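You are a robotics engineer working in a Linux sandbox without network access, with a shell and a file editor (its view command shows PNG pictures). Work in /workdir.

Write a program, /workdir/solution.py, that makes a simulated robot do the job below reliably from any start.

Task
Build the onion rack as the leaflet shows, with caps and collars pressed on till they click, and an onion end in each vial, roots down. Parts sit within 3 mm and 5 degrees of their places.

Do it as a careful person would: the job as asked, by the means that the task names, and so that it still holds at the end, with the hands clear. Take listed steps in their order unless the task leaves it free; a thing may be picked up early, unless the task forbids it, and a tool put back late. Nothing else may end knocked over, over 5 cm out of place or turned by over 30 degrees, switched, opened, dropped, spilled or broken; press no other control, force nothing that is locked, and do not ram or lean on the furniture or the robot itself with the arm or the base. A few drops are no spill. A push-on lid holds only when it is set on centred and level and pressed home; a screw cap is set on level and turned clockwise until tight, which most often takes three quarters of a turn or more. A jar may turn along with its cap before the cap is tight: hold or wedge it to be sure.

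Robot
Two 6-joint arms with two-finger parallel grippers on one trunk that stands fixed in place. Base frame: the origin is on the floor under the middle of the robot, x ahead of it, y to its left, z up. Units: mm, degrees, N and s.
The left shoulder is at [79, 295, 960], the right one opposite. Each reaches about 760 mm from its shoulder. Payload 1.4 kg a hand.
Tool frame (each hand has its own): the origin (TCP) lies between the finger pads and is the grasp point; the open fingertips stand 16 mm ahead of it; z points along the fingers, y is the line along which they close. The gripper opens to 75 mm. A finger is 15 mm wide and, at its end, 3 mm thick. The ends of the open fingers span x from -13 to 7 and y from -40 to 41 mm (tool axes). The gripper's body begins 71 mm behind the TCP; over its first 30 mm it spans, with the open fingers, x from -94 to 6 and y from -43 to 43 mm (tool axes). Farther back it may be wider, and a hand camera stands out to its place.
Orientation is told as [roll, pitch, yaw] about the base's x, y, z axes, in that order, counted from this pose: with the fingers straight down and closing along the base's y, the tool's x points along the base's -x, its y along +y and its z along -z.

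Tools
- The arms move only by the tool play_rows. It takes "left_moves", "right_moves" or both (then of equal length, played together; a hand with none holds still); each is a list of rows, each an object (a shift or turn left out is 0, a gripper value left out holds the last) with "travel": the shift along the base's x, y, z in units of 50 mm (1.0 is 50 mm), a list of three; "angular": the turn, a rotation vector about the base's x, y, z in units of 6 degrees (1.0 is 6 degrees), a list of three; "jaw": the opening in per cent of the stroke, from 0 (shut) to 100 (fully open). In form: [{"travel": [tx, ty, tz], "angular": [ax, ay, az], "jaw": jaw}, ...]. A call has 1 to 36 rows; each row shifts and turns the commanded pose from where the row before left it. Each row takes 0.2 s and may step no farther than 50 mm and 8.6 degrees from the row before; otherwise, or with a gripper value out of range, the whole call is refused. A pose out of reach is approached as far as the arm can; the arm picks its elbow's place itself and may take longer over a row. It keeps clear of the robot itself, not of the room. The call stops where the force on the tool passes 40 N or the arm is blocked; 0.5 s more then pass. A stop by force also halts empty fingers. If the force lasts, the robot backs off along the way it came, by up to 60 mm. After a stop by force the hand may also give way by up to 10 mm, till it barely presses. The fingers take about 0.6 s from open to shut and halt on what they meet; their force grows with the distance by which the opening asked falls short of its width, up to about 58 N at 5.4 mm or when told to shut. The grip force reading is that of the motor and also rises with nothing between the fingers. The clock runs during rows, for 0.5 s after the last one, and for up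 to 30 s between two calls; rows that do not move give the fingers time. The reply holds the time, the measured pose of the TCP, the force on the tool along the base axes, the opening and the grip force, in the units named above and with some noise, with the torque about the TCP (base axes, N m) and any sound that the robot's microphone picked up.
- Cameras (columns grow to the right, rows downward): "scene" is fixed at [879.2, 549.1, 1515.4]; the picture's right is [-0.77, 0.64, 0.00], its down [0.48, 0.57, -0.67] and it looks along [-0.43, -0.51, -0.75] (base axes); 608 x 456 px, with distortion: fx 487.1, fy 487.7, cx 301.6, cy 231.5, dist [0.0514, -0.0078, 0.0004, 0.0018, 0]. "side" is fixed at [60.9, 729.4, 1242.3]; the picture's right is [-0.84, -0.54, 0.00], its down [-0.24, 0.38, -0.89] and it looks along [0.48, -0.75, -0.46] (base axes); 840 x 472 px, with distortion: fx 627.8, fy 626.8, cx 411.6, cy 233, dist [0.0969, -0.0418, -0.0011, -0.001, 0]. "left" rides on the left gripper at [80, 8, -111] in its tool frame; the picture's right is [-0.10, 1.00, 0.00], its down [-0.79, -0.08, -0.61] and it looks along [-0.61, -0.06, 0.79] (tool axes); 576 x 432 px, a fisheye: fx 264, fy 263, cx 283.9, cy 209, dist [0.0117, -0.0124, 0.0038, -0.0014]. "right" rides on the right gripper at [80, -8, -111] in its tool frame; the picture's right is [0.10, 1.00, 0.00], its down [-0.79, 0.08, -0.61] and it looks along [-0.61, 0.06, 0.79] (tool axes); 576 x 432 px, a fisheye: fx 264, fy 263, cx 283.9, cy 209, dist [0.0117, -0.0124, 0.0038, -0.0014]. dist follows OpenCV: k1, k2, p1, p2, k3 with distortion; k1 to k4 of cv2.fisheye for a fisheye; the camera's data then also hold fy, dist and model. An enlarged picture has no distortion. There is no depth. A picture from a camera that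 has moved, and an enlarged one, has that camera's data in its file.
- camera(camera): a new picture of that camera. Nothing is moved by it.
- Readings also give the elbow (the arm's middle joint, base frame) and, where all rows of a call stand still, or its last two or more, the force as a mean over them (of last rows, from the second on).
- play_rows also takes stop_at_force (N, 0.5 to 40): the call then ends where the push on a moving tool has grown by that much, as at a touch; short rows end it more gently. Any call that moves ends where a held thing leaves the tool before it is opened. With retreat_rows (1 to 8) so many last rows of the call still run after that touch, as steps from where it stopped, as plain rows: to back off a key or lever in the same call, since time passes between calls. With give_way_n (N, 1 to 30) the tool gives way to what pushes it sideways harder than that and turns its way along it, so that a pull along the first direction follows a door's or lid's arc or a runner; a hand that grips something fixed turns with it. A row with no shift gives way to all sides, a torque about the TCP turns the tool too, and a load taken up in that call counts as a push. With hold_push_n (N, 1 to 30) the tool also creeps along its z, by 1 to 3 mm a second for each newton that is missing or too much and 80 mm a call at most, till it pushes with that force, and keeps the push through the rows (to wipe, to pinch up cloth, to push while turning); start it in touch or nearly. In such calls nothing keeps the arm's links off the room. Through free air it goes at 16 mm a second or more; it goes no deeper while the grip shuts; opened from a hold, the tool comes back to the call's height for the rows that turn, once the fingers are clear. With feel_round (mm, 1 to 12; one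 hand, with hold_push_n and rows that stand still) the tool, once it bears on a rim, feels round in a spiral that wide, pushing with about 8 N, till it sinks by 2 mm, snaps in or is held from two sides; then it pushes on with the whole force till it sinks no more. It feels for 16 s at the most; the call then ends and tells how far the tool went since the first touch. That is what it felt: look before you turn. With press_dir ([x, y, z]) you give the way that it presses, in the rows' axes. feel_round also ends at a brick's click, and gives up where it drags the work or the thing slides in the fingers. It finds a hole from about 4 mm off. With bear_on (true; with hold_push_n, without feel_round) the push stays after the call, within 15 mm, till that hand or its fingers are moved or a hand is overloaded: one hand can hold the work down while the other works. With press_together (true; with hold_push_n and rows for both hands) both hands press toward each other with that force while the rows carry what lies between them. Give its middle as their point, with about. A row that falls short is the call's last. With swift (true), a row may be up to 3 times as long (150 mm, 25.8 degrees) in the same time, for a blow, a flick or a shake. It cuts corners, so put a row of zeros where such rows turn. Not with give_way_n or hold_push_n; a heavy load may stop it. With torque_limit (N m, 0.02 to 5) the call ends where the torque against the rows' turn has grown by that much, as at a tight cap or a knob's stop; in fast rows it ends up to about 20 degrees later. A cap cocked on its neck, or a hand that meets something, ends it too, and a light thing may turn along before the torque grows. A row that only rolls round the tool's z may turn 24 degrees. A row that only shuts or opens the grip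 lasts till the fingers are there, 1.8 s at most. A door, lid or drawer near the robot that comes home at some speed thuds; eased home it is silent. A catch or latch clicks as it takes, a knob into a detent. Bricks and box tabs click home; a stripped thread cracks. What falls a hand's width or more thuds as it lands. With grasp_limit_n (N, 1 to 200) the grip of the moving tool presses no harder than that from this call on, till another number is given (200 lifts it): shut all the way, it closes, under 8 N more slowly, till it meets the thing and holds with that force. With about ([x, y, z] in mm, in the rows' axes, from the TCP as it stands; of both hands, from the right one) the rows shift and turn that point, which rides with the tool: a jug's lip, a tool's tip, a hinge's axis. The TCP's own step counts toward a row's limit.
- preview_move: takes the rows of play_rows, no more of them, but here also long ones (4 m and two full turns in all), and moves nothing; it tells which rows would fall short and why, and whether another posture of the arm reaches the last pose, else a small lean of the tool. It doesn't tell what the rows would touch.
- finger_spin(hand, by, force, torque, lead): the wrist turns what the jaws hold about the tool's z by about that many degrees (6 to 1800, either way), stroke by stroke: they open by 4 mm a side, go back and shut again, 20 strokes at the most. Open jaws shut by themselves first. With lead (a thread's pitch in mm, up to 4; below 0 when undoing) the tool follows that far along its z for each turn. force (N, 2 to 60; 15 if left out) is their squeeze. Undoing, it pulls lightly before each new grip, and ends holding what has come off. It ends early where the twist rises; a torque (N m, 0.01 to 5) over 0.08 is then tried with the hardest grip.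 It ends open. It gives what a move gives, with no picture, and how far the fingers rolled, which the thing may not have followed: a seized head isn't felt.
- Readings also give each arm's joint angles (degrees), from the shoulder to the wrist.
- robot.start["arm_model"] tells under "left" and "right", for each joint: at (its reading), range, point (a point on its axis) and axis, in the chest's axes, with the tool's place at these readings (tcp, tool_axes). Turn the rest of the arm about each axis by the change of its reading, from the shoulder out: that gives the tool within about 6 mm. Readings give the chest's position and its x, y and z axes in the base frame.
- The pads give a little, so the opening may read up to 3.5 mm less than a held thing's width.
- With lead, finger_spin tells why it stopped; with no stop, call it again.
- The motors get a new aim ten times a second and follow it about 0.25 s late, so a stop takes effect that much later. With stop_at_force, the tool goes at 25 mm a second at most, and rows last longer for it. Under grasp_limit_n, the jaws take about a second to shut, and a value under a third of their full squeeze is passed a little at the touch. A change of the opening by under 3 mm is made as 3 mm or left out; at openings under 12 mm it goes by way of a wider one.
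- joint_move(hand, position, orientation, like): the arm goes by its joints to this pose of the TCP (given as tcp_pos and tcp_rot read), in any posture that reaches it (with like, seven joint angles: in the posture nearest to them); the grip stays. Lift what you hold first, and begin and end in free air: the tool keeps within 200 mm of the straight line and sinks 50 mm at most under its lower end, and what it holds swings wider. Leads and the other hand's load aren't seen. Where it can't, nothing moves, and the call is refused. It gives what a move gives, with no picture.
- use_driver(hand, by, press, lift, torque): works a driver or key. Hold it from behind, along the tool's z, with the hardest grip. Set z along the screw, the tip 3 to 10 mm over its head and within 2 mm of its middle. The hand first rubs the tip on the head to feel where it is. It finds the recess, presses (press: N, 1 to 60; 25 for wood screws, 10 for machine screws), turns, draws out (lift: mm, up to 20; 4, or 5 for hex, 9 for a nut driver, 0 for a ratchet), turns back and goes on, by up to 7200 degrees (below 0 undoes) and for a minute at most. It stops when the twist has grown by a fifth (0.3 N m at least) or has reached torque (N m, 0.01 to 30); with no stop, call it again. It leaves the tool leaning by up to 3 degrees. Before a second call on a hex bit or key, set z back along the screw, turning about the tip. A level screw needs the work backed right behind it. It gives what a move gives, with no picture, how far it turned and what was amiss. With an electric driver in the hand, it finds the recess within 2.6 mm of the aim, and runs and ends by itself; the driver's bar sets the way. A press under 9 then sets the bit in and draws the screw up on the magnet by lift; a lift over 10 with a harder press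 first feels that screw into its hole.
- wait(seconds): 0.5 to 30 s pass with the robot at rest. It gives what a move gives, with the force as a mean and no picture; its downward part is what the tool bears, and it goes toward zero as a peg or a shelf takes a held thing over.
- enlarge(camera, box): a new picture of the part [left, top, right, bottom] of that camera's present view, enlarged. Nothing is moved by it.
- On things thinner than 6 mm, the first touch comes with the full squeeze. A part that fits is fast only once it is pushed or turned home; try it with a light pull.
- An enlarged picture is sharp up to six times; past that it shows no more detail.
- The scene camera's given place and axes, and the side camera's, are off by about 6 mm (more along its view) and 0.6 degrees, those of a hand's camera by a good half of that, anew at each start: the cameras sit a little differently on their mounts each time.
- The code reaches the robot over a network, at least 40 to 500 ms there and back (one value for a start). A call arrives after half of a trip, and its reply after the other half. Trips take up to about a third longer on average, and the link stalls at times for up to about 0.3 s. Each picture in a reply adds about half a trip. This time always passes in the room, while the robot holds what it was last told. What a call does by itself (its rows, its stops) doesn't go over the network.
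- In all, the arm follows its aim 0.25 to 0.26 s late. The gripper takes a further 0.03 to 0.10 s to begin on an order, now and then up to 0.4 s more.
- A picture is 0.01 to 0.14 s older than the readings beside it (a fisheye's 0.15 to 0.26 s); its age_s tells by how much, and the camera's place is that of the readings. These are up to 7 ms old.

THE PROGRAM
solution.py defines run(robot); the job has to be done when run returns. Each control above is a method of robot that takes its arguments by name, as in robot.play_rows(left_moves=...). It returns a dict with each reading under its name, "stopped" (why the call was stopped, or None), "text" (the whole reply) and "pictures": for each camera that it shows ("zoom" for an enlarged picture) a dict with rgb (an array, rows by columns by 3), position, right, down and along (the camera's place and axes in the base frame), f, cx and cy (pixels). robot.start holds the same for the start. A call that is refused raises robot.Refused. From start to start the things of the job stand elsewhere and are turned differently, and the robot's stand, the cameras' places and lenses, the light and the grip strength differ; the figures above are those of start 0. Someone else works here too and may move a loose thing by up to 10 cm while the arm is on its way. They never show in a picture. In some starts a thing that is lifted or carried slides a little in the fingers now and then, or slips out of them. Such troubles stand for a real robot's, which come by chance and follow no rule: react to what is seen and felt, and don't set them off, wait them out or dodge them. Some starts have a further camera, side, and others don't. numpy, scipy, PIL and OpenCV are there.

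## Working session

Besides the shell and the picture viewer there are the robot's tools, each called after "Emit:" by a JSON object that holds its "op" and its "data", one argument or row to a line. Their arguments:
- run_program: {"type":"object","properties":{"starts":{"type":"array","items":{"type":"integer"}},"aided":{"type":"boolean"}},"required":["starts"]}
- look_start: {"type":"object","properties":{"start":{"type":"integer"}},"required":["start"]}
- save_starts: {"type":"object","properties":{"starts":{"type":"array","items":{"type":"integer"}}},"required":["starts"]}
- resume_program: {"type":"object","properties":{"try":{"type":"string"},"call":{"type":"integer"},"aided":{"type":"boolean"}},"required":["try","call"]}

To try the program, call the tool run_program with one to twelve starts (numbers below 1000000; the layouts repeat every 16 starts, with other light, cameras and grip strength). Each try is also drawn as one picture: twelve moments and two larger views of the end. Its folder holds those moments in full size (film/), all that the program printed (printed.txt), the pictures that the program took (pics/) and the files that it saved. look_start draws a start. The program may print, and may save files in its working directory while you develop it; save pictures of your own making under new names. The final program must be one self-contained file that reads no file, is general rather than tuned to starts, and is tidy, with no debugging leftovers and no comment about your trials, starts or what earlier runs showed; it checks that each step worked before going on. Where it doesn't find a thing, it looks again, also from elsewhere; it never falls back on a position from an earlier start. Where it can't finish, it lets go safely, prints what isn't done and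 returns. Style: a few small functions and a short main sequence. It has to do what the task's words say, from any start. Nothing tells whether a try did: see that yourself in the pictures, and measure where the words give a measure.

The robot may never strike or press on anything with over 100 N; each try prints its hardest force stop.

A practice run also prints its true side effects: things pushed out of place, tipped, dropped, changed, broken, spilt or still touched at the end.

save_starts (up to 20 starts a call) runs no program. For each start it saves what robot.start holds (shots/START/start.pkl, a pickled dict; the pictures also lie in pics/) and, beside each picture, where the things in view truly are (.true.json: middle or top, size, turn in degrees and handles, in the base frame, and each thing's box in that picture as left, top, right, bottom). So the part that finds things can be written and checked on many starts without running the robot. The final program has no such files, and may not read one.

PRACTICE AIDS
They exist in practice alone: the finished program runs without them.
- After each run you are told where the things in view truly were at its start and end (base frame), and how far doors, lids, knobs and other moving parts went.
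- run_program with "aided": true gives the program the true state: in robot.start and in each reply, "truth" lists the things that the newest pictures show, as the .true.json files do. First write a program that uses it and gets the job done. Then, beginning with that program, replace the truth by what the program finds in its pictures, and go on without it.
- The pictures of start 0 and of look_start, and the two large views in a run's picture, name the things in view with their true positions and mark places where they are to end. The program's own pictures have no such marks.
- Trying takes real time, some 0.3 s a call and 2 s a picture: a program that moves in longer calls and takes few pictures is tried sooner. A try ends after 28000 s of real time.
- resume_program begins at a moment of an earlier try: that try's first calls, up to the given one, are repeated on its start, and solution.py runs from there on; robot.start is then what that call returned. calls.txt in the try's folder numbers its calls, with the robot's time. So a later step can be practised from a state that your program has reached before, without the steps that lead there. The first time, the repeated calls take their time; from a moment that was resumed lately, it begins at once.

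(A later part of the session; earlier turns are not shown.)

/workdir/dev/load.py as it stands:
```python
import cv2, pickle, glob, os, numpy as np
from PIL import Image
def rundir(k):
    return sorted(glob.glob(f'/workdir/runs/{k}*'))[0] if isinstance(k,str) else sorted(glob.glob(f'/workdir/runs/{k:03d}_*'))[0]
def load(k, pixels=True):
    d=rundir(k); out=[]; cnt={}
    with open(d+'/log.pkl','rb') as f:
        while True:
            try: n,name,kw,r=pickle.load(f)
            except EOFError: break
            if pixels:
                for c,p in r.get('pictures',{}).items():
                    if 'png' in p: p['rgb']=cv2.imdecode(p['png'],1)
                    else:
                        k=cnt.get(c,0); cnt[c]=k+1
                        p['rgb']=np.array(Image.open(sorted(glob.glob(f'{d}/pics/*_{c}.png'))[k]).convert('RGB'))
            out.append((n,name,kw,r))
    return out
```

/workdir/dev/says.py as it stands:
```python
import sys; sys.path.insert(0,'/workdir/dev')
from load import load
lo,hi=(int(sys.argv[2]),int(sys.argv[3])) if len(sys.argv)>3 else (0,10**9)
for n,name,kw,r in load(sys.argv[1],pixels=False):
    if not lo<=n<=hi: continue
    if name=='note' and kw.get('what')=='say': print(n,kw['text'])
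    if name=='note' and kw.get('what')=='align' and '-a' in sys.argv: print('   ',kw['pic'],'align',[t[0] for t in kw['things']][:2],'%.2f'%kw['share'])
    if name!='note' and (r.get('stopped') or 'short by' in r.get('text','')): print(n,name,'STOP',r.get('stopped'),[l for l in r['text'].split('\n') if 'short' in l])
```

Emit:
{"op": "run_program", "data": {
  "starts": [22,17,19,24],
  "aided": true
}}

```text
start 22: the program ran to its end; ended at 201 s after 104 calls; force stops 0; side effects: on rail is still touched; picture: runs/015_start22/film.png
truly, at the start (base frame, mm): slate base middle [451.0, -42.0, 754.0], turned -83.0 degrees; square post middle [529.0, 159.0, 780.0], turned 46.0 degrees; square post middle [345.0, 71.0, 780.0], turned -121.0 degrees; vial rail middle [577.0, -88.0, 758.0], turned -96.0 degrees; growing vial middle [278.0, 288.0, 784.0], turned -142.0 degrees; green onion end middle [497.0, -314.0, 759.0], turned -84.0 degrees; growing vial middle [325.0, 212.0, 784.0], turned -78.0 degrees; green onion end middle [502.0, -354.0, 759.0], turned -84.0 degrees; growing vial middle [456.0, 304.0, 784.0], turned -88.0 degrees; green onion end middle [506.0, -394.0, 759.0], turned -84.0 degrees; growing vial middle [303.0, 133.0, 784.0], turned -45.0 degrees; green onion end middle [511.0, -433.0, 759.0], turned -84.0 degrees; post cap middle [453.0, 228.0, 749.0], turned -61.0 degrees; post cap middle [544.0, 226.0, 749.0], turned -143.0 degrees; vial collar middle [402.0, -246.0, 749.0], turned 5.0 degrees; vial collar middle [348.0, -58.0, 749.0], turned 44.0 degrees
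truly, at the end (base frame, mm): slate base middle [451.0, -42.0, 754.0], turned -83.0 degrees; square post middle [435.0, 88.0, 794.0], turned 97.0 degrees; square post middle [469.0, -173.0, 794.0], turned -173.0 degrees; vial rail middle [451.0, -44.0, 847.0], turned -82.0 degrees; growing vial middle [278.0, 288.0, 784.0], turned -142.0 degrees; green onion end middle [497.0, -314.0, 759.0], turned -84.0 degrees; growing vial middle [325.0, 212.0, 784.0], turned -78.0 degrees; green onion end middle [502.0, -354.0, 759.0], turned -84.0 degrees; growing vial middle [456.0, 304.0, 784.0], turned -88.0 degrees; green onion end middle [506.0, -394.0, 759.0], turned -84.0 degrees; growing vial middle [303.0, 133.0, 784.0], turned -45.0 degrees; green onion end middle [511.0, -433.0, 759.0], turned -84.0 degrees; post cap middle [453.0, 228.0, 749.0], turned -61.0 degrees; post cap middle [544.0, 226.0, 749.0], turned -143.0 degrees; vial collar middle [402.0, -246.0, 749.0], turned 5.0 degrees; vial collar middle [348.0, -58.0, 749.0], turned 44.0 degrees
the rail is not in the hand as it was gripped

start 17: the program ran to its end; ended at 207 s after 95 calls; force stops 0; side effects: none; picture: runs/015_start17/film.png
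truly, at the start (base frame, mm): slate base middle [424.0, -92.0, 754.0], turned -92.0 degrees; square post middle [339.0, 47.0, 780.0], turned 41.0 degrees; square post middle [731.0, 237.0, 780.0], turned -31.0 degrees; vial rail middle [573.0, -65.0, 758.0], turned -83.0 degrees; growing vial middle [282.0, 286.0, 784.0], turned 29.0 degrees; green onion end middle [451.0, -314.0, 759.0], turned -70.0 degrees; growing vial middle [375.0, 159.0, 784.0], turned -76.0 degrees; green onion end middle [465.0, -352.0, 759.0], turned -70.0 degrees; growing vial middle [310.0, 207.0, 784.0], turned -111.0 degrees; green onion end middle [479.0, -390.0, 759.0], turned -70.0 degrees; growing vial middle [465.0, 192.0, 784.0], turned -117.0 degrees; green onion end middle [492.0, -427.0, 759.0], turned -70.0 degrees; post cap middle [500.0, 96.0, 749.0], turned 82.0 degrees; post cap middle [592.0, 151.0, 749.0], turned -53.0 degrees; vial collar middle [476.0, -536.0, 749.0], turned 23.0 degrees; vial collar middle [603.0, -313.0, 749.0], turned -73.0 degrees
truly, at the end (base frame, mm): slate base middle [424.0, -92.0, 754.0], turned -92.0 degrees; square post middle [420.0, -224.0, 794.0], turned -2.0 degrees; square post middle [429.0, 39.0, 794.0], turned -2.0 degrees; vial rail middle [574.0, -69.0, 758.0], turned -83.0 degrees; growing vial middle [282.0, 286.0, 784.0], turned 29.0 degrees; green onion end middle [451.0, -314.0, 759.0], turned -70.0 degrees; growing vial middle [375.0, 159.0, 784.0], turned -76.0 degrees; green onion end middle [465.0, -352.0, 759.0], turned -70.0 degrees; growing vial middle [310.0, 207.0, 784.0], turned -111.0 degrees; green onion end middle [479.0, -390.0, 759.0], turned -70.0 degrees; growing vial middle [465.0, 192.0, 784.0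], turned -117.0 degrees; green onion end middle [492.0, -427.0, 759.0], turned -70.0 degrees; post cap middle [500.0, 96.0, 749.0], turned 82.0 degrees; post cap middle [592.0, 151.0, 749.0], turned -53.0 degrees; vial collar middle [476.0, -536.0, 749.0], turned 23.0 degrees; vial collar middle [603.0, -313.0, 749.0], turned -73.0 degrees
the rail is not in the hand as it was gripped

start 19: the program ran to its end; ended at 185 s after 105 calls; force stops 0; side effects: on rail is still touched; picture: runs/015_start19/film.png
truly, at the start (base frame, mm): slate base middle [483.0, -128.0, 754.0], turned -92.0 degrees; square post middle [401.0, -80.0, 780.0], turned 170.0 degrees; square post middle [651.0, 217.0, 780.0], turned 99.0 degrees; vial rail middle [611.0, -86.0, 758.0], turned 94.0 degrees; growing vial middle [351.0, 276.0, 784.0], turned -133.0 degrees; green onion end middle [588.0, -384.0, 759.0], turned -92.0 degrees; growing vial middle [355.0, 55.0, 784.0], turned -64.0 degrees; green onion end middle [587.0, -424.0, 759.0], turned -92.0 degrees; growing vial middle [390.0, 163.0, 784.0], turned 159.0 degrees; green onion end middle [586.0, -464.0, 759.0], turned -92.0 degrees; growing vial middle [452.0, 159.0, 784.0], turned 176.0 degrees; green onion end middle [585.0, -504.0, 759.0], turned -92.0 degrees; post cap middle [523.0, 117.0, 749.0], turned 87.0 degrees; post cap middle [707.0, 155.0, 749.0], turned 95.0 degrees; vial collar middle [473.0, -534.0, 749.0], turned -103.0 degrees; vial collar middle [461.0, -407.0, 749.0], turned -41.0 degrees
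truly, at the end (base frame, mm): slate base middle [483.0, -128.0, 754.0], turned -92.0 degrees; square post middle [478.0, -259.0, 794.0], turned 178.0 degrees; square post middle [491.0, 5.0, 795.0], turned 88.0 degrees; vial rail middle [494.0, -126.0, 849.0], turned 88.0 degrees; growing vial middle [351.0, 276.0, 784.0], turned -133.0 degrees; green onion end middle [588.0, -384.0, 759.0], turned -92.0 degrees; growing vial middle [355.0, 55.0, 784.0], turned -64.0 degrees; green onion end middle [587.0, -424.0, 759.0], turned -92.0 degrees; growing vial middle [390.0, 163.0, 784.0], turned 159.0 degrees; green onion end middle [586.0, -464.0, 759.0], turned -92.0 degrees; growing vial middle [452.0, 159.0, 784.0], turned 176.0 degrees; green onion end middle [585.0, -504.0, 759.0], turned -92.0 degrees; post cap middle [523.0, 117.0, 749.0], turned 87.0 degrees; post cap middle [707.0, 155.0, 749.0], turned 95.0 degrees; vial collar middle [473.0, -534.0, 749.0], turned -103.0 degrees; vial collar middle [461.0, -407.0, 749.0], turned -41.0 degrees
the rail is not in the hand as it was gripped

start 24: the program ran to its end; ended at 560 s after 257 calls; force stops 0; side effects: on collar1 is still touched; picture: runs/015_start24/film.png
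truly, at the start (base frame, mm): slate base middle [515.0, -61.0, 754.0], turned -89.0 degrees; square post middle [428.0, 24.0, 780.0], turned -13.0 degrees; square post middle [401.0, 107.0, 780.0], turned -15.0 degrees; vial rail middle [617.0, -98.0, 758.0], turned -91.0 degrees; growing vial middle [351.0, 302.0, 784.0], turned 76.0 degrees; green onion end middle [580.0, -302.0, 759.0], turned -90.0 degrees; growing vial middle [339.0, 146.0, 784.0], turned -111.0 degrees; green onion end middle [581.0, -342.0, 759.0], turned -90.0 degrees; growing vial middle [555.0, 261.0, 784.0], turned 97.0 degrees; green onion end middle [581.0, -382.0, 759.0], turned -90.0 degrees; growing vial middle [438.0, 207.0, 784.0], turned 148.0 degrees; green onion end middle [582.0, -422.0, 759.0], turned -90.0 degrees; post cap middle [531.0, 169.0, 749.0], turned -61.0 degrees; post cap middle [592.0, 107.0, 749.0], turned 100.0 degrees; vial collar middle [428.0, -108.0, 749.0], turned 73.0 degrees; vial collar middle [423.0, -204.0, 749.0], turned 104.0 degrees
truly, at the end (base frame, mm): slate base middle [515.0, -61.0, 754.0], turned -89.0 degrees; square post middle [513.0, 71.0, 794.0], turned 1.0 degrees; square post middle [517.0, -194.0, 794.0], turned -89.0 degrees; vial rail middle [515.0, -61.0, 818.0], turned -89.0 degrees; growing vial middle [514.0, 23.0, 798.0], turned 32.0 degrees; green onion end middle [580.0, -302.0, 759.0], turned -90.0 degrees; growing vial middle [384.0, -153.0, 756.0], turned -96.0 degrees; green onion end middle [581.0, -342.0, 759.0], turned -90.0 degrees; growing vial middle [516.0, -89.0, 798.0], turned 64.0 degrees; green onion end middle [581.0, -382.0, 759.0], turned -90.0 degrees; growing vial middle [515.0, -34.0, 798.0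], turned 123.0 degrees; green onion end middle [582.0, -422.0, 759.0], turned -90.0 degrees; post cap middle [517.0, -194.0, 833.0], turned -79.0 degrees; post cap middle [513.0, 71.0, 833.0], turned 73.0 degrees; vial collar middle [428.0, -108.0, 749.0], turned 73.0 degrees; vial collar middle [505.0, -147.0, 867.0], turned 124.0 degrees
the rack is not where it was seen
```

```bash
cd /workdir/dev; for s in 22 17 19 24; do echo "== $s"; python3 says.py 015_start$s | grep -v '  load True' | cut -c1-110 | head -70; done
```

```text
== 22
46 post -132 right cost 0.1 pitch 15 [ 1.8 -0.  55.8]
54   gap 25.0 load [-0.  -0.  -0.6 -0.1  0.2  0.1]
59   hook_in (14, 0) -> None [-0.9  0.5  0.9  0.2  0.3 -0. ] F [-1.2, -1.7, 3.0] gap 25.0
60   sink (14,) -> True [-0.9  0.5  0.9  0.2  0.3 -0. ] F [-1.9, -0.6, 2.5] gap 25.0
64 post 132 left cost 0.4 pitch 15 [ 0.   1.8 55.8]
73   gap 25.0 load [ 0.3  0.3  0.4 -0.  -0.   0. ]
78   hook_in (14, 0) -> None [-3.2  0.3  1.4  0.2  0.9  0.4] F [-1.0, 1.7, 1.2] gap 25.0
79   sink (14,) -> True [-3.3  0.3  1.4  0.2  0.9  0.4] F [-0.3, 1.1, 1.8] gap 25.0
83 rail 0 right cost 0.7 pitch 25 [-0.  -3.  18.3]
92   gap 25.9 load [-1.3 -0.5 -0.5  0.1 -0.1  0.2]
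97   drop_on (22, 0) -> None [ 1.9  4.6 17.   1.7 -0.1  0.3] F [3.2, 2.6, 5.0] gap 25.8
100   sink (22,) -> False [-1.1  0.3 12.   1.   0.8  0.3] F [-1.0, -2.4, 8.2] gap 23.8
103   load False [ 0.  0.  0.  0.  0. -0.]
103 TROUBLE the rail is not in the hand as it was gripped
== 17
46 post -132 right cost 0.1 pitch 15 [-1.8  0.  55.8]
54   gap 25.2 load [ 0.5 -1.2  0.6  0.4  0.3  0.3]
59   hook_in (14, 0) -> None [-0.1  0.4  0.2  0.3  0.2 -0.1] F [-1.0, -1.4, 3.6] gap 25.0
60   sink (14,) -> True [-0.   0.4  0.2  0.3  0.2 -0.1] F [-2.2, -0.1, 3.3] gap 25.0
64 post 132 left cost 3.7 pitch 55 [-5.7  0.  53. ]
73   gap 25.0 load [-4.  -0.7 -1.3  0.2 -0.3  0.1]
78   hook_in (14, 0) -> None [-1.2 -0.7  0.6 -0.1  0.2 -0.1] F [-0.4, 1.6, 4.6] gap 25.0
79   sink (14,) -> True [-1.1 -0.7  0.6 -0.1  0.2 -0. ] F [-0.7, 1.9, 2.4] gap 25.0
83 rail 0 right cost 0.6 pitch 20 [-0.  -2.4 18.6]
92 play_rows STOP stopped in row 6 (right hand): the held thing left the tool; the commanded pose is now the m
92   gap 0.0 load [-3.6  1.8 -0.9 -0.  -0.8 -0.2]
94   load False [ 0. -0.  0. -0. -0.  0.]
94 TROUBLE the rail is not in the hand as it was gripped
== 19
50 post -132 right cost 0.4 pitch 15 [ 1.8 -0.  55.8]
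58   gap 25.1 load [-0.9  0.5 -0.7  0.   0.   0. ]
63   hook_in (14, 0) -> None [-1.9  0.9  3.7  0.4  0.3 -0.1] F [3.4, -1.6, 4.2] gap 25.1
64   sink (14,) -> True [-1.9  0.9  3.7  0.4  0.3 -0.1] F [1.8, -1.4, 4.2] gap 25.1
68 post 132 left cost 1.3 pitch 35 [ 0.   4.  54.7]
77   gap 25.1 load [-0.   0.3  0.5  0.  -0.1 -0. ]
82   hook_in (14, 0) -> None [ 0.1  0.4  1.8 -0.3  0.   0.2] F [0.2, 0.8, 3.3] gap 25.1
83   sink (14,) -> True [ 0.1  0.3  1.8 -0.3  0.   0.2] F [-0.4, -0.1, 3.1] gap 25.1
87 rail 0 right cost 0.9 pitch 30 [ 0.   3.5 18.1]
96   gap 22.3 load [ 0.4 -1.8  1.3  0.2  0.4  0.2]
101   drop_on (22, 0) -> None [ 5.3  1.4 25.5  0.5 -1.2 -0.3] F [-0.7, 0.3, 9.2] gap 22.1
104   load False [ 0.  0.  0. -0. -0.  0.]
104 TROUBLE the rail is not in the hand as it was gripped
== 24
46 post -132 right cost 0.3 pitch 20 [-0.  -2.4 55.6]
54   gap 25.2 load [ 2.   0.4  2.1 -0.1  0.2  0.1]
59   hook_in (14, 0) -> None [ 0.5  0.9  1.8  0.7 -0.3 -0.1] F [0.5, -0.9, 2.6] gap 25.2
60   sink (14,) -> True [ 0.5  0.9  1.7  0.7 -0.3 -0.1] F [0.8, -1.3, 1.5] gap 25.2
64 post 132 left cost 0.3 pitch 15 [-1.8  0.  55.8]
73   gap 25.2 load [-3.3 -1.4 -1.5  0.2 -0.7 -0.1]
78   hook_in (14, 0) -> None [-3.8 -0.2  2.5 -0.3  0.6  0.2] F [0.6, 0.4, 4.0] gap 25.2
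79   sink (14,) -> True [-3.8 -0.2  2.5 -0.3  0.6  0.2] F [0.6, -0.3, 3.8] gap 25.2
83 rail 0 right cost 1.1 pitch 30 [-0.  -3.5 18.1]
92   gap 25.8 load [ 2.1 -1.2  1.4  0.2  0.3 -0.1]
97   drop_on (22, 0) -> None [-3.7 -2.   4.1 -0.5  1.2 -0.2] F [-0.8, 0.4, 0.7] gap 25.5
98   sink (22,) -> True [-0.9 -0.4 -0.5 -0.   0.5 -0.2] F [0.5, 1.5, 3.0] gap 25.5
102 cap -132 right cost 4.0 pitch 45 [-0.  -8.5 22.5]
110   gap 22.7 load [-3.1 -0.1 -1.4 -0.  -0.3  0.2]
115   drop_on (10, 0) -> None [ 1.5  0.9  0.3  0.2 -0.2  0.1] F [-2.4, -0.8, 3.1] gap 22.7
118   press () -> True [ 2.6  1.2  0.3  0.3 -0.3 -0.1] F [0.5, -0.6, -0.7] gap 22.7
122 cap 132 left cost 2.3 pitch 24 [ 0.9  5.  24.9]
131   gap 22.4 load [ 0.3 -0.6  0.3  0.1  0.  -0.2]
136   drop_on (10, 0) -> None [-0.4  0.5 -0.9  0.2 -0.  -0.2] F [-0.6, -0.9, 2.9] gap 22.4
139   press () -> True [ 0.5 -0.1 -1.4  0.1 -0.4 -0.5] F [2.5, -1.4, 1.2] gap 22.4
143 vial -84 right cost 1.0 pitch 20 [ 2.7 -0.5 91.5]
152   gap 30.8 load [-0.8  0.  -2.3 -0.1  0.2  0.1]
157   hook_in (70, 0) -> None [-7.9 -2.1 65.7 -0.4  0.6  0.2] F [-0.2, -0.9, 3.8] gap 30.5
160   sink (70,) -> False [38.8 20.4 47.4  4.  -7.7  0.4] F [2.5, 0.0, 14.6] gap 30.2
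166   hook_in (70, 1) -> None [-9.2 -3.9 52.4 -0.7  1.7  0. ] F [-4.6, -1.4, 0.2] gap 30.2
167   sink (70,) -> True [-25.6  -5.9   4.   -0.8   4.3   0.2] F [-3.6, -1.1, 6.2] gap 30.2
171 vial -28 left cost 1.7 pitch 35 [ 0.8  4.5 90.6]
180   gap 30.8 load [-0.4  1.4 -0.5 -0.   0.   0.2]
185   hook_in (70, 0) -> None [-4.8  4.1 46.4  1.   1.2 -0.2] F [-2.1, 2.2, -1.1] gap 30.5
188   sink (70,) -> True [-2.5  3.  -0.   0.4  0.4  0.1] F [6.8, -7.4, 1.4] gap 30.2
192 vial 28 left cost 1.2 pitch 26 [ 3.2  1.2 91.3]
200   gap 30.8 load [ 0.1 -0.  -0.1  0.   0.1 -0.1]
205   hook_in (70, 0) -> None [-14.7  10.9  68.2  -1.7  -2.3   0.2] F [-5.3, 3.1, 5.9] gap 30.8
211   hook_in (70, 1) -> None [-6.3  2.  48.   0.7  1.5 -0.2] F [2.5, -0.6, -1.1] gap 30.5
212   sink (70,) -> True [-3.3 -0.1  0.5 -0.   0.6 -0.2] F [5.4, -4.4, 4.9] gap 30.5
216 vial 84 left cost 1.5 pitch 20 [-0.9  2.6 91.5]
224   gap 30.8 load [-0.  -0.6 -0.4  0.5 -0.  -0.2]
229   hook_in (70, 0) -> None [-4.   2.5 47.7  0.6  1.1  0.1] F [4.1, -1.5, 0.7] gap 30.5
230   sink (70,) -> True [-2.4  1.5  0.1  0.2  0.4  0.1] F [-4.1, 2.3, 3.0] gap 30.5
234 collar -84 right cost 1.4 pitch 20 [ 0.5  2.7 23. ]
243   gap 32.5 load [-1.1  0.3 -0.  -0.1  0.   0. ]
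248   drop_on (7, 0) -> None [-4.4 -0.  -5.8 -0.1  1.2  0.2] F [-1.7, 0.1, 1.6] gap 32.2
253   press () -> False [-11.2  -2.2 -13.5  -0.9   3.1   0.5] F [-1.7, -0.2, -1.9] gap 32.2
256 TROUBLE the rack is not where it was seen
```

```bash
cd /workdir; ls -la src dev; wc -l src/*.py
```

```text
dev:
total 7516
drwxr-xr-x 2 agent agent    4096 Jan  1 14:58 .
drwxr-xr-x 9 agent agent    4096 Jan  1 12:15 ..
-rw-r--r-- 1 agent agent    2094 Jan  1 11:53 cal1.py
-rw-r--r-- 1 agent agent    1824 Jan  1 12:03 cal2.py
-rw-r--r-- 1 agent agent 3746180 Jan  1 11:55 cal_004_start0.pkl
-rw-r--r-- 1 agent agent 3746423 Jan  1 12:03 cal_004_start4.pkl
-rw-r--r-- 1 agent agent    1901 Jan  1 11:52 cam0.py
-rw-r--r-- 1 agent agent    3305 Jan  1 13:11 dbg.py
-rw-r--r-- 1 agent agent    1338 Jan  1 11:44 exp1.py
-rw-r--r-- 1 agent agent    1060 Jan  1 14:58 exp10.py
-rw-r--r-- 1 agent agent    1197 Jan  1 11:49 exp2.py
-rw-r--r-- 1 agent agent    2227 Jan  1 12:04 exp3.py
-rw-r--r-- 1 agent agent    1099 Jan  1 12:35 exp4.py
-rw-r--r-- 1 agent agent    1156 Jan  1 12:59 exp5.py
-rw-r--r-- 1 agent agent     683 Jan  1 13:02 exp6.py
-rw-r--r-- 1 agent agent    2111 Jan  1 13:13 exp7.py
-rw-r--r-- 1 agent agent    3277 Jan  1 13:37 exp8.py
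-rw-r--r-- 1 agent agent    1403 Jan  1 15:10 exp9.py
-rw-r--r-- 1 agent agent    3246 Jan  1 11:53 fit0.py
-rw-r--r-- 1 agent agent    1200 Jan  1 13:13 fits.py
-rw-r--r-- 1 agent agent    2571 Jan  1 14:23 hooks.py
-rw-r--r-- 1 agent agent    2366 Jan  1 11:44 kin.py
-rw-r--r-- 1 agent agent   45345 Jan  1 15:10 lib.py
-rw-r--r-- 1 agent agent     798 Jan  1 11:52 load.py
-rw-r--r-- 1 agent agent     819 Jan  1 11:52 logger.py
-rw-r--r-- 1 agent agent     613 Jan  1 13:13 says.py
-rw-r--r-- 1 agent agent     232 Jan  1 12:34 t1.py
-rw-r--r-- 1 agent agent    1154 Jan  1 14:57 t10.py
-rw-r--r-- 1 agent agent     297 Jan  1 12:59 t2.py
-rw-r--r-- 1 agent agent     828 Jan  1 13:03 t3.py
-rw-r--r-- 1 agent agent     808 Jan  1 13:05 t4.py
-rw-r--r-- 1 agent agent    1188 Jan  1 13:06 t5.py
-rw-r--r-- 1 agent agent     394 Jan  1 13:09 t6.py
-rw-r--r-- 1 agent agent    1022 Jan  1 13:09 t7.py
-rw-r--r-- 1 agent agent     407 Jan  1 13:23 t8.py
-rw-r--r-- 1 agent agent     786 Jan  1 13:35 t9.py
-rw-r--r-- 1 agent agent     551 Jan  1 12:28 t_cal.py
-rw-r--r-- 1 agent agent    1682 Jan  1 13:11 t_plan.py
-rw-r--r-- 1 agent agent     522 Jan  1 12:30 t_views.py
-rw-r--r-- 1 agent agent     852 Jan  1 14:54 track.py

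src:
total 64
drwxr-xr-x 2 agent agent  4096 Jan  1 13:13 .
drwxr-xr-x 9 agent agent  4096 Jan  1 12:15 ..
-rw-r--r-- 1 agent agent  2643 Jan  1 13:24 1_geometry.py
-rw-r--r-- 1 agent agent  4934 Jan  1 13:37 2_parts.py
-rw-r--r-- 1 agent agent  7871 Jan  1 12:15 3_vision.py
-rw-r--r-- 1 agent agent 10879 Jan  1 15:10 4_arm.py
-rw-r--r-- 1 agent agent  5162 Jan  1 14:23 5_survey.py
-rw-r--r-- 1 agent agent  6104 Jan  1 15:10 6_plan.py
-rw-r--r-- 1 agent agent  7752 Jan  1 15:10 7_job.py
   90 src/1_geometry.py
  102 src/2_parts.py
  150 src/3_vision.py
  207 src/4_arm.py
  110 src/5_survey.py
  131 src/6_plan.py
  188 src/7_job.py
  978 total
```

```bash
cd /workdir; cat src/1_geometry.py src/2_parts.py src/3_vision.py
```

```text
"""Builds the green onion rack: posts, rail, caps, vials, collars and onions, in the leaflet's order.

Poses are 4 x 4 matrices in mm, angles are in degrees. Each arm first calibrates itself on the slate base, and
every part is then found, gripped, lined up and checked by fitting its outline to the hand cameras' pictures.
"""
from collections import namedtuple
from functools import lru_cache
from itertools import product

import cv2
import numpy as np
from scipy import ndimage
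from scipy.optimize import least_squares
from scipy.spatial.transform import Rotation

X, Y, Z = np.eye(3)
inv = np.linalg.inv
norm = np.linalg.norm


class Trouble(Exception):
    """A step did not work out."""


# ---------------------------------------------------------------- geometry

def shift(*v):
    v = np.asarray(v[0] if len(v) == 1 else v, float)
    pose = np.tile(np.eye(4), v.shape[:-1] + (1, 1))
    pose[..., :3, 3] = v
    return pose


def turn(axis, angle):
    angle = np.radians(angle)
    i, j = {'x': (1, 2), 'y': (2, 0), 'z': (0, 1)}[axis]
    pose = np.tile(np.eye(4), np.shape(angle) + (1, 1))
    pose[..., i, i] = pose[..., j, j] = np.cos(angle)
    pose[..., j, i], pose[..., i, j] = np.sin(angle), -np.sin(angle)
    return pose


def frame(axes, origin):
    pose = shift(origin)
    pose[:3, :3] = Rotation.from_matrix(axes).as_matrix()
    return pose


def twist(v):
    """The pose for three shifts and a rotation vector."""
    pose = shift(v[:3])
    pose[:3, :3] = cv2.Rodrigues(np.radians(v[3:]))[0]
    return pose


def gap_between(a, b):
    """The shift and the rotation vector, both in base axes, that lead from pose a to pose b."""
    spin = Rotation.from_matrix(b[:3, :3] @ a[:3, :3].T).as_rotvec(degrees=True)
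    return np.r_[b[:3, 3] - a[:3, 3], spin]


def displaced(pose, v):
    """The pose shifted, and turned about its own origin, by v in base axes."""
    return shift(pose[:3, 3]) @ twist(v) @ shift(-pose[:3, 3]) @ pose


def carry(pose, points):
    return np.asarray(points, float) @ np.swapaxes(pose[..., :3, :3], -1, -2) + pose[..., None, :3, 3]


def raised(pose, height):
    return shift(0, 0, height) @ pose


def yaw_of(pose):
    return np.degrees(np.arctan2(pose[1, 0], pose[0, 0]))


def tilt_of(pose):
    return np.degrees(np.arccos(np.clip(pose[2, 2], -1, 1)))


def wrap(angle, period=360):
    return (angle + period / 2) % period - period / 2


def tool_pose(point, heading, pitch):
    """The tool at a point with its pads upright, its fingers leaning by pitch from straight down toward heading."""
    return shift(point) @ turn('z', heading) @ turn('y', 180 - np.asarray(pitch))


# ---------------------------------------------------------------- the parts

TABLE = 740.0
SOCKETS, WELLS = (-132, 132), (-84, -28, 28, 84)
# A part is a stack of boxes and cylinders, each (half length, half width, radius, bottom, top), from its foot up.
SHAPES = {
    'base': [(155, 45, 0, 0, 28)],
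    'rail': [(152, 25, 0, 0, 12)],
    'post': [(12.8, 12.8, 0, 0.2, 57.8), (0, 0, 6, 58, 77), (0, 0, 4, 77, 80)],
    'cap': [(0, 0, 12, 0, 17.8)],
    'vial': [(0, 0, 16, 0, 88)],
    'collar': [(0, 0, 12.3, 0, 7), (0, 0, 17, 7, 19)],
    'onion': [(0, 0, 6, 10, 120), (0, 0, 3, 120, 135)],
    'leaflet': [(1, 212, 0, 0, 300)],
}
# Openings in a part's top, each (place along x, half side, radius).
HOLES = {
    'base': [(x, 13.5, 0) for x in SOCKETS] + [(x, 0, 16.7) for x in WELLS],
    'rail': [(x, 0, 6.6) for x in SOCKETS] + [(x, 0, 16.7) for x in WELLS],
    'collar': [(0, 0, 12)],
}


class Thing:
    """A part or an obstacle at a pose."""

    def __init__(self, kind, pose, solids=None):
        self.kind, self.pose, self.solids = kind, pose, solids or SHAPES[kind]
        self.height = self.solids[-1][4]

    @property
    def middle(self):
        return carry(self.pose, [[0, 0, self.height / 2]])[0]

    def distance(self, points):
        """How far points lie outside the thing."""
        p = carry(inv(self.pose), points)
        best = np.inf
        for hx, hy, radius, low, high in self.solids:
            dx, dy = np.abs(p[..., 0]) - hx, np.abs(p[..., 1]) - hy
            side = np.hypot(np.maximum(dx, 0), np.maximum(dy, 0)) + np.minimum(np.maximum(dx, dy), 0) - radius
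            end = np.maximum(low - p[..., 2], p[..., 2] - high)
            outside = np.hypot(np.maximum(side, 0), np.maximum(end, 0))
            best = np.minimum(best, outside + np.minimum(np.maximum(side, end), 0))
        return best

    def hides(self, eye, points, margin):
        """Which points the thing, grown by the margin, hides from the eye."""
        start = carry(inv(self.pose), [eye])[0]
        ray = carry(inv(self.pose), points) - start + 1e-9
        hidden = np.zeros(len(points), bool)
        for hx, hy, radius, low, high in self.solids:
            a = (np.array([-hx - radius, -hy - radius, low]) - margin - start) / ray
            b = (np.array([hx + radius, hy + radius, high]) + margin - start) / ray
            enter, leave = np.minimum(a, b).max(1), np.maximum(a, b).min(1)
            if radius:
                length = (ray[:, :2] ** 2).sum(1)
                nearest = -ray[:, :2] @ start[:2] / length
                chord = nearest ** 2 - (start[:2] @ start[:2] - (radius + margin) ** 2) / length
                half = np.sqrt(np.maximum(chord, 0))
                enter, leave = np.maximum(enter, nearest - half), np.minimum(leave, nearest + half)
            hidden |= (enter < leave) & (enter < 1) & (leave > 0)
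        return hidden

    def edges(self, eye):
        """Points on the edges that the thing shows to the eye, and the edges' directions there."""
        ex, ey, _ = carry(inv(self.pose), [eye])[0]
        step = 5.0 if self.kind in ('base', 'rail') else 2.0
        lines = [outline(half, half, radius, self.height, step, x) for x, half, radius in HOLES.get(self.kind, [])]
        for hx, hy, radius, low, high in self.solids:
            lines.append(outline(hx, hy, radius, high, step))
            if self.kind == 'base':
                continue
            lines.append(outline(hx, hy, radius, low, step))
            if radius:
                angles = np.arctan2(ey, ex) + np.array([-1, 1]) * np.arccos(min(1, radius / np.hypot(ex, ey + 1e-9)))
                corners = radius * np.c_[np.cos(angles), np.sin(angles)]
            else:
                corners = np.array([(hx, hy), (-hx, hy), (-hx, -hy), (hx, -hy)])
            lines += [segment((*corner, low), (*corner, high), 2.0) for corner in corners]
        points, directions = (np.vstack(column) for column in zip(*lines))
        points, directions = carry(self.pose, points), directions @ self.pose[:3, :3].T
        shown = ~self.hides(eye, points, -0.15)
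        return points[shown], directions[shown]


def segment(a, b, step):
    a, b = np.array(a, float), np.array(b, float)
    count = max(3, int(norm(b - a) / step))
    return a + np.outer((np.arange(count) + 0.5) / count, b - a), np.tile((b - a) / norm(b - a), (count, 1))


def outline(hx, hy, radius, z, step, x=0):
    """Points and directions round a level circle or rectangle."""
    if radius:
        a = np.linspace(0, 2 * np.pi, max(12, int(2 * np.pi * radius / step)), endpoint=False)
        return np.c_[x + radius * np.cos(a), radius * np.sin(a), z + 0 * a], np.c_[-np.sin(a), np.cos(a), 0 * a]
    corners = [(x + hx, hy, z), (x - hx, hy, z), (x - hx, -hy, z), (x + hx, -hy, z)]
    sides = [segment(corners[i - 1], corners[i], step) for i in range(4)]
    return tuple(np.vstack(column) for column in zip(*sides))


# ---------------------------------------------------------------- pictures

def sample(image, pixels, outside=None):
    """The image's values at pixel positions of any shape."""
    flat = pixels.reshape(-1, 2).astype(np.float32)
    grid = np.vstack([flat, np.zeros((-len(flat) % 1024, 2), np.float32)]).reshape(-1, 1024, 2)
    border = cv2.BORDER_REPLICATE if outside is None else cv2.BORDER_CONSTANT
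    values = cv2.remap(image, grid, None, cv2.INTER_LINEAR, borderMode=border, borderValue=outside or 0)
    return values.reshape(-1, *image.shape[2:])[:len(flat)].reshape(*pixels.shape[:-1], *image.shape[2:])


class View:
    """A hand camera's picture, wide or enlarged, with the camera's pose and a map of what the hand hides."""

    def __init__(self, picture):
        self.rgb = picture['rgb']
        self.focal = np.array([picture['f'], picture.get('fy', picture['f'])])
        self.centre = np.array([picture['cx'], picture['cy']])
        self.fisheye = picture['dist'] if picture.get('model') == 'fisheye' else None
        self.pose = frame(np.array([picture['right'], picture['down'], picture['along']]).T, picture['position'])
        self.tone = cv2.GaussianBlur(np.sqrt(self.rgb.astype(np.float32) + 4), (0, 0), 0.8)
        self.blind = np.zeros(self.rgb.shape[:2], np.float32)
        if self.fisheye is not None:
            rows, columns = np.indices(self.blind.shape)
            self.blind[np.hypot(columns - self.centre[0], rows - self.centre[1]) > 1.06 * self.focal[0]] = 1

    @property
    def eye(self):
        return self.pose[:3, 3]

    def project(self, points):
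        p = (np.asarray(points, float) - self.eye) @ self.pose[:3, :3]
        if self.fisheye is None:
            return p[..., :2] / np.maximum(p[..., 2:], 1) * self.focal + self.centre
        radius = np.hypot(p[..., 0], p[..., 1]) + 1e-9
        angle = np.minimum(np.arctan2(radius, p[..., 2]), 1.5)
        bent = angle * np.polyval([*self.fisheye[3::-1], 1], angle ** 2)
        return p[..., :2] * (bent / radius)[..., None] * self.focal + self.centre

    def cover(self, points):
        """Marks the convex hull of the points as hidden."""
        hull = cv2.convexHull(np.clip(self.project(points), -3000, 3000).astype(np.int32))
        cv2.fillConvexPoly(self.blind, hull, 1)
        cv2.polylines(self.blind, [hull], True, 1, 2 + int(self.focal[0] / 100))

    def shows(self, pixels):
        return sample(self.blind, pixels, outside=1) < 0.01

    def edge_pixels(self, points, directions):
        """Where edge points fall in the picture, and the unit vectors across the edges there."""
        pixels = self.project(points)
        along = self.project(points + 0.1 * directions) - pixels
        return pixels, along[:, ::-1] * [-1, 1] / (norm(along, axis=1, keepdims=True) + 1e-9)

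    def slopes(self, blur):
        tone = cv2.GaussianBlur(self.tone, (0, 0), blur)
        return cv2.Sobel(tone, -1, 1, 0) * (blur / 4), cv2.Sobel(tone, -1, 0, 1) * (blur / 4)

    def nearest_edges(self, pixels, across, reach, strong):
        """How far across each expected edge the picture's edge lies, and how clear it is, from 0 to 1."""
        steps = np.arange(-reach - 1.5, reach + 1.51, 0.5)
        lines = pixels[:, None] + steps[:, None] * across[:, None]
        along = across[:, None, ::-1] * [-1, 1] * max(1, self.focal[0] / 500)
        profile = sum(sample(self.tone, lines + k * along) for k in (-1, 0, 1)) / 3
        slope, steps = norm(profile[:, 2:] - profile[:, :-2], axis=2), steps[1:-1]
        peak = np.pad((slope[:, 1:-1] >= slope[:, 2:]) & (slope[:, 1:-1] > slope[:, :-2]), ((0, 0), (1, 1)))
        merit = peak * np.minimum(slope, 1.5 * strong) * np.exp(-0.5 * (steps / (0.6 * reach)) ** 2)
        best, row = np.clip(merit.argmax(1), 1, len(steps) - 2), np.arange(len(pixels))
        a, b, c = (slope[row, best + k] for k in (-1, 0, 1))
        offset = steps[best] + 0.5 * np.clip(0.5 * (a - c) / (a - 2 * b + c - 1e-9), -1, 1)
        return offset, np.minimum(b / strong[:, 0], 1) * peak[row, best]


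def visible_edges(view, things, others):
    """The things' edge points that neither they, the others nor the hand hide, and the contrast to expect."""
    found = []
    for thing in things:
        points, directions = thing.edges(view.eye)
        shown = view.shows(view.project(points))
        for other in (*things, *others):
            if other is not thing:
                shown &= ~other.hides(view.eye, points, -0.15 if other in things else 1.5)
        found.append((points[shown], directions[shown], np.full((shown.sum(), 1), FAINT.get(thing.kind, 0.4))))
    return (np.vstack(column) for column in zip(*found))


FAINT = {'vial': 0.12}


def align(view, things, pivot, spread, reach, others=(), turns=(0,)):
    """Fits things, as one body, to a picture.

    They may shift and turn about the pivot pose's axes by about spread (three mm, three degrees); they are looked
    for within reach mm and at the given turns about the pivot's z. Returns the motion that puts them right and
    the share of their edges that the picture then confirms.
    """
    spread = np.array(spread, float)
    scale = view.focal[0] / np.mean([norm(thing.middle - view.eye) for thing in things])
    stride = max(1.5, reach * scale / 12)

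    def motion(x):
        return pivot @ twist(x * spread) @ inv(pivot)

    def look(x):
        move = motion(x)
        points, directions, strong = visible_edges(
            view, [Thing(thing.kind, move @ thing.pose, thing.solids) for thing in things], others)
        if len(points) < 12:
            raise Trouble('out of sight')
        pixels, across = view.edge_pixels(points, directions)
        rates = [view.project(carry(motion(x + 0.01 * e) @ inv(move), points)) - pixels for e in np.eye(6)]
        return pixels, across, strong, np.stack(rates, 2) / 0.01

    try:
        x = best_start(view, look, [np.r_[np.zeros(5), angle / spread[5]] for angle in turns], reach * scale, stride)
        for width in np.geomspace(max(4, 2.5 * stride), 2, 7):
            pixels, across, strong, rates = look(x)
            offset, clear = view.nearest_edges(pixels, across, width, strong)
            rates, step = np.einsum('ni,nik->nk', across, rates), np.zeros(6)
            for _ in range(8):
                weight = 4 * clear / (1 + ((offset - rates @ step) / max(0.45, 0.15 * width)) ** 2) ** 2
                step = np.linalg.solve(rates.T @ (weight[:, None] * rates) + np.eye(6), rates.T @ (weight * offset) - x)
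            x = x + step
    except Trouble:
        return np.eye(4), 0.0
    close = np.abs(offset - rates @ step) < max(0.8, 0.3 * scale)
    return motion(x), float(np.mean(close * clear))


def best_start(view, look, starts, reach, stride):
    """Slides the expected edges over the picture and gives the parameters at which most of them meet an edge."""
    slope_u, slope_v = view.slopes(max(1, 0.6 * stride))
    steps = stride * np.arange(-np.ceil(reach / stride), np.ceil(reach / stride) + 1)
    slides = np.stack(np.meshgrid(steps, steps), -1).reshape(-1, 2)
    best = (-np.inf, None)
    for x in starts:
        pixels, across, strong, rates = look(x)
        at = pixels + slides[:, None]
        du, dv = sample(slope_u, at), sample(slope_v, at)
        cu, cv = across[:, :1], across[:, 1:]
        contrast = norm(du * cu + dv * cv, axis=2) - norm(dv * cu - du * cv, axis=2)
        merit = (np.clip(contrast / strong[:, 0] / 2, -1, 1) * view.shows(at)).mean(1)
        merit *= 1 - 0.1 * (norm(slides, axis=1) / (reach + stride)) ** 2
        if merit.max() > best[0]:
            rates = rates.reshape(-1, 6)
            wanted = np.tile(slides[merit.argmax()], len(pixels))
            best = (merit.max(), x + np.linalg.solve(rates.T @ rates + len(pixels) * stride ** 2 * np.eye(6), rates.T @ wanted))
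    return best[1]
```

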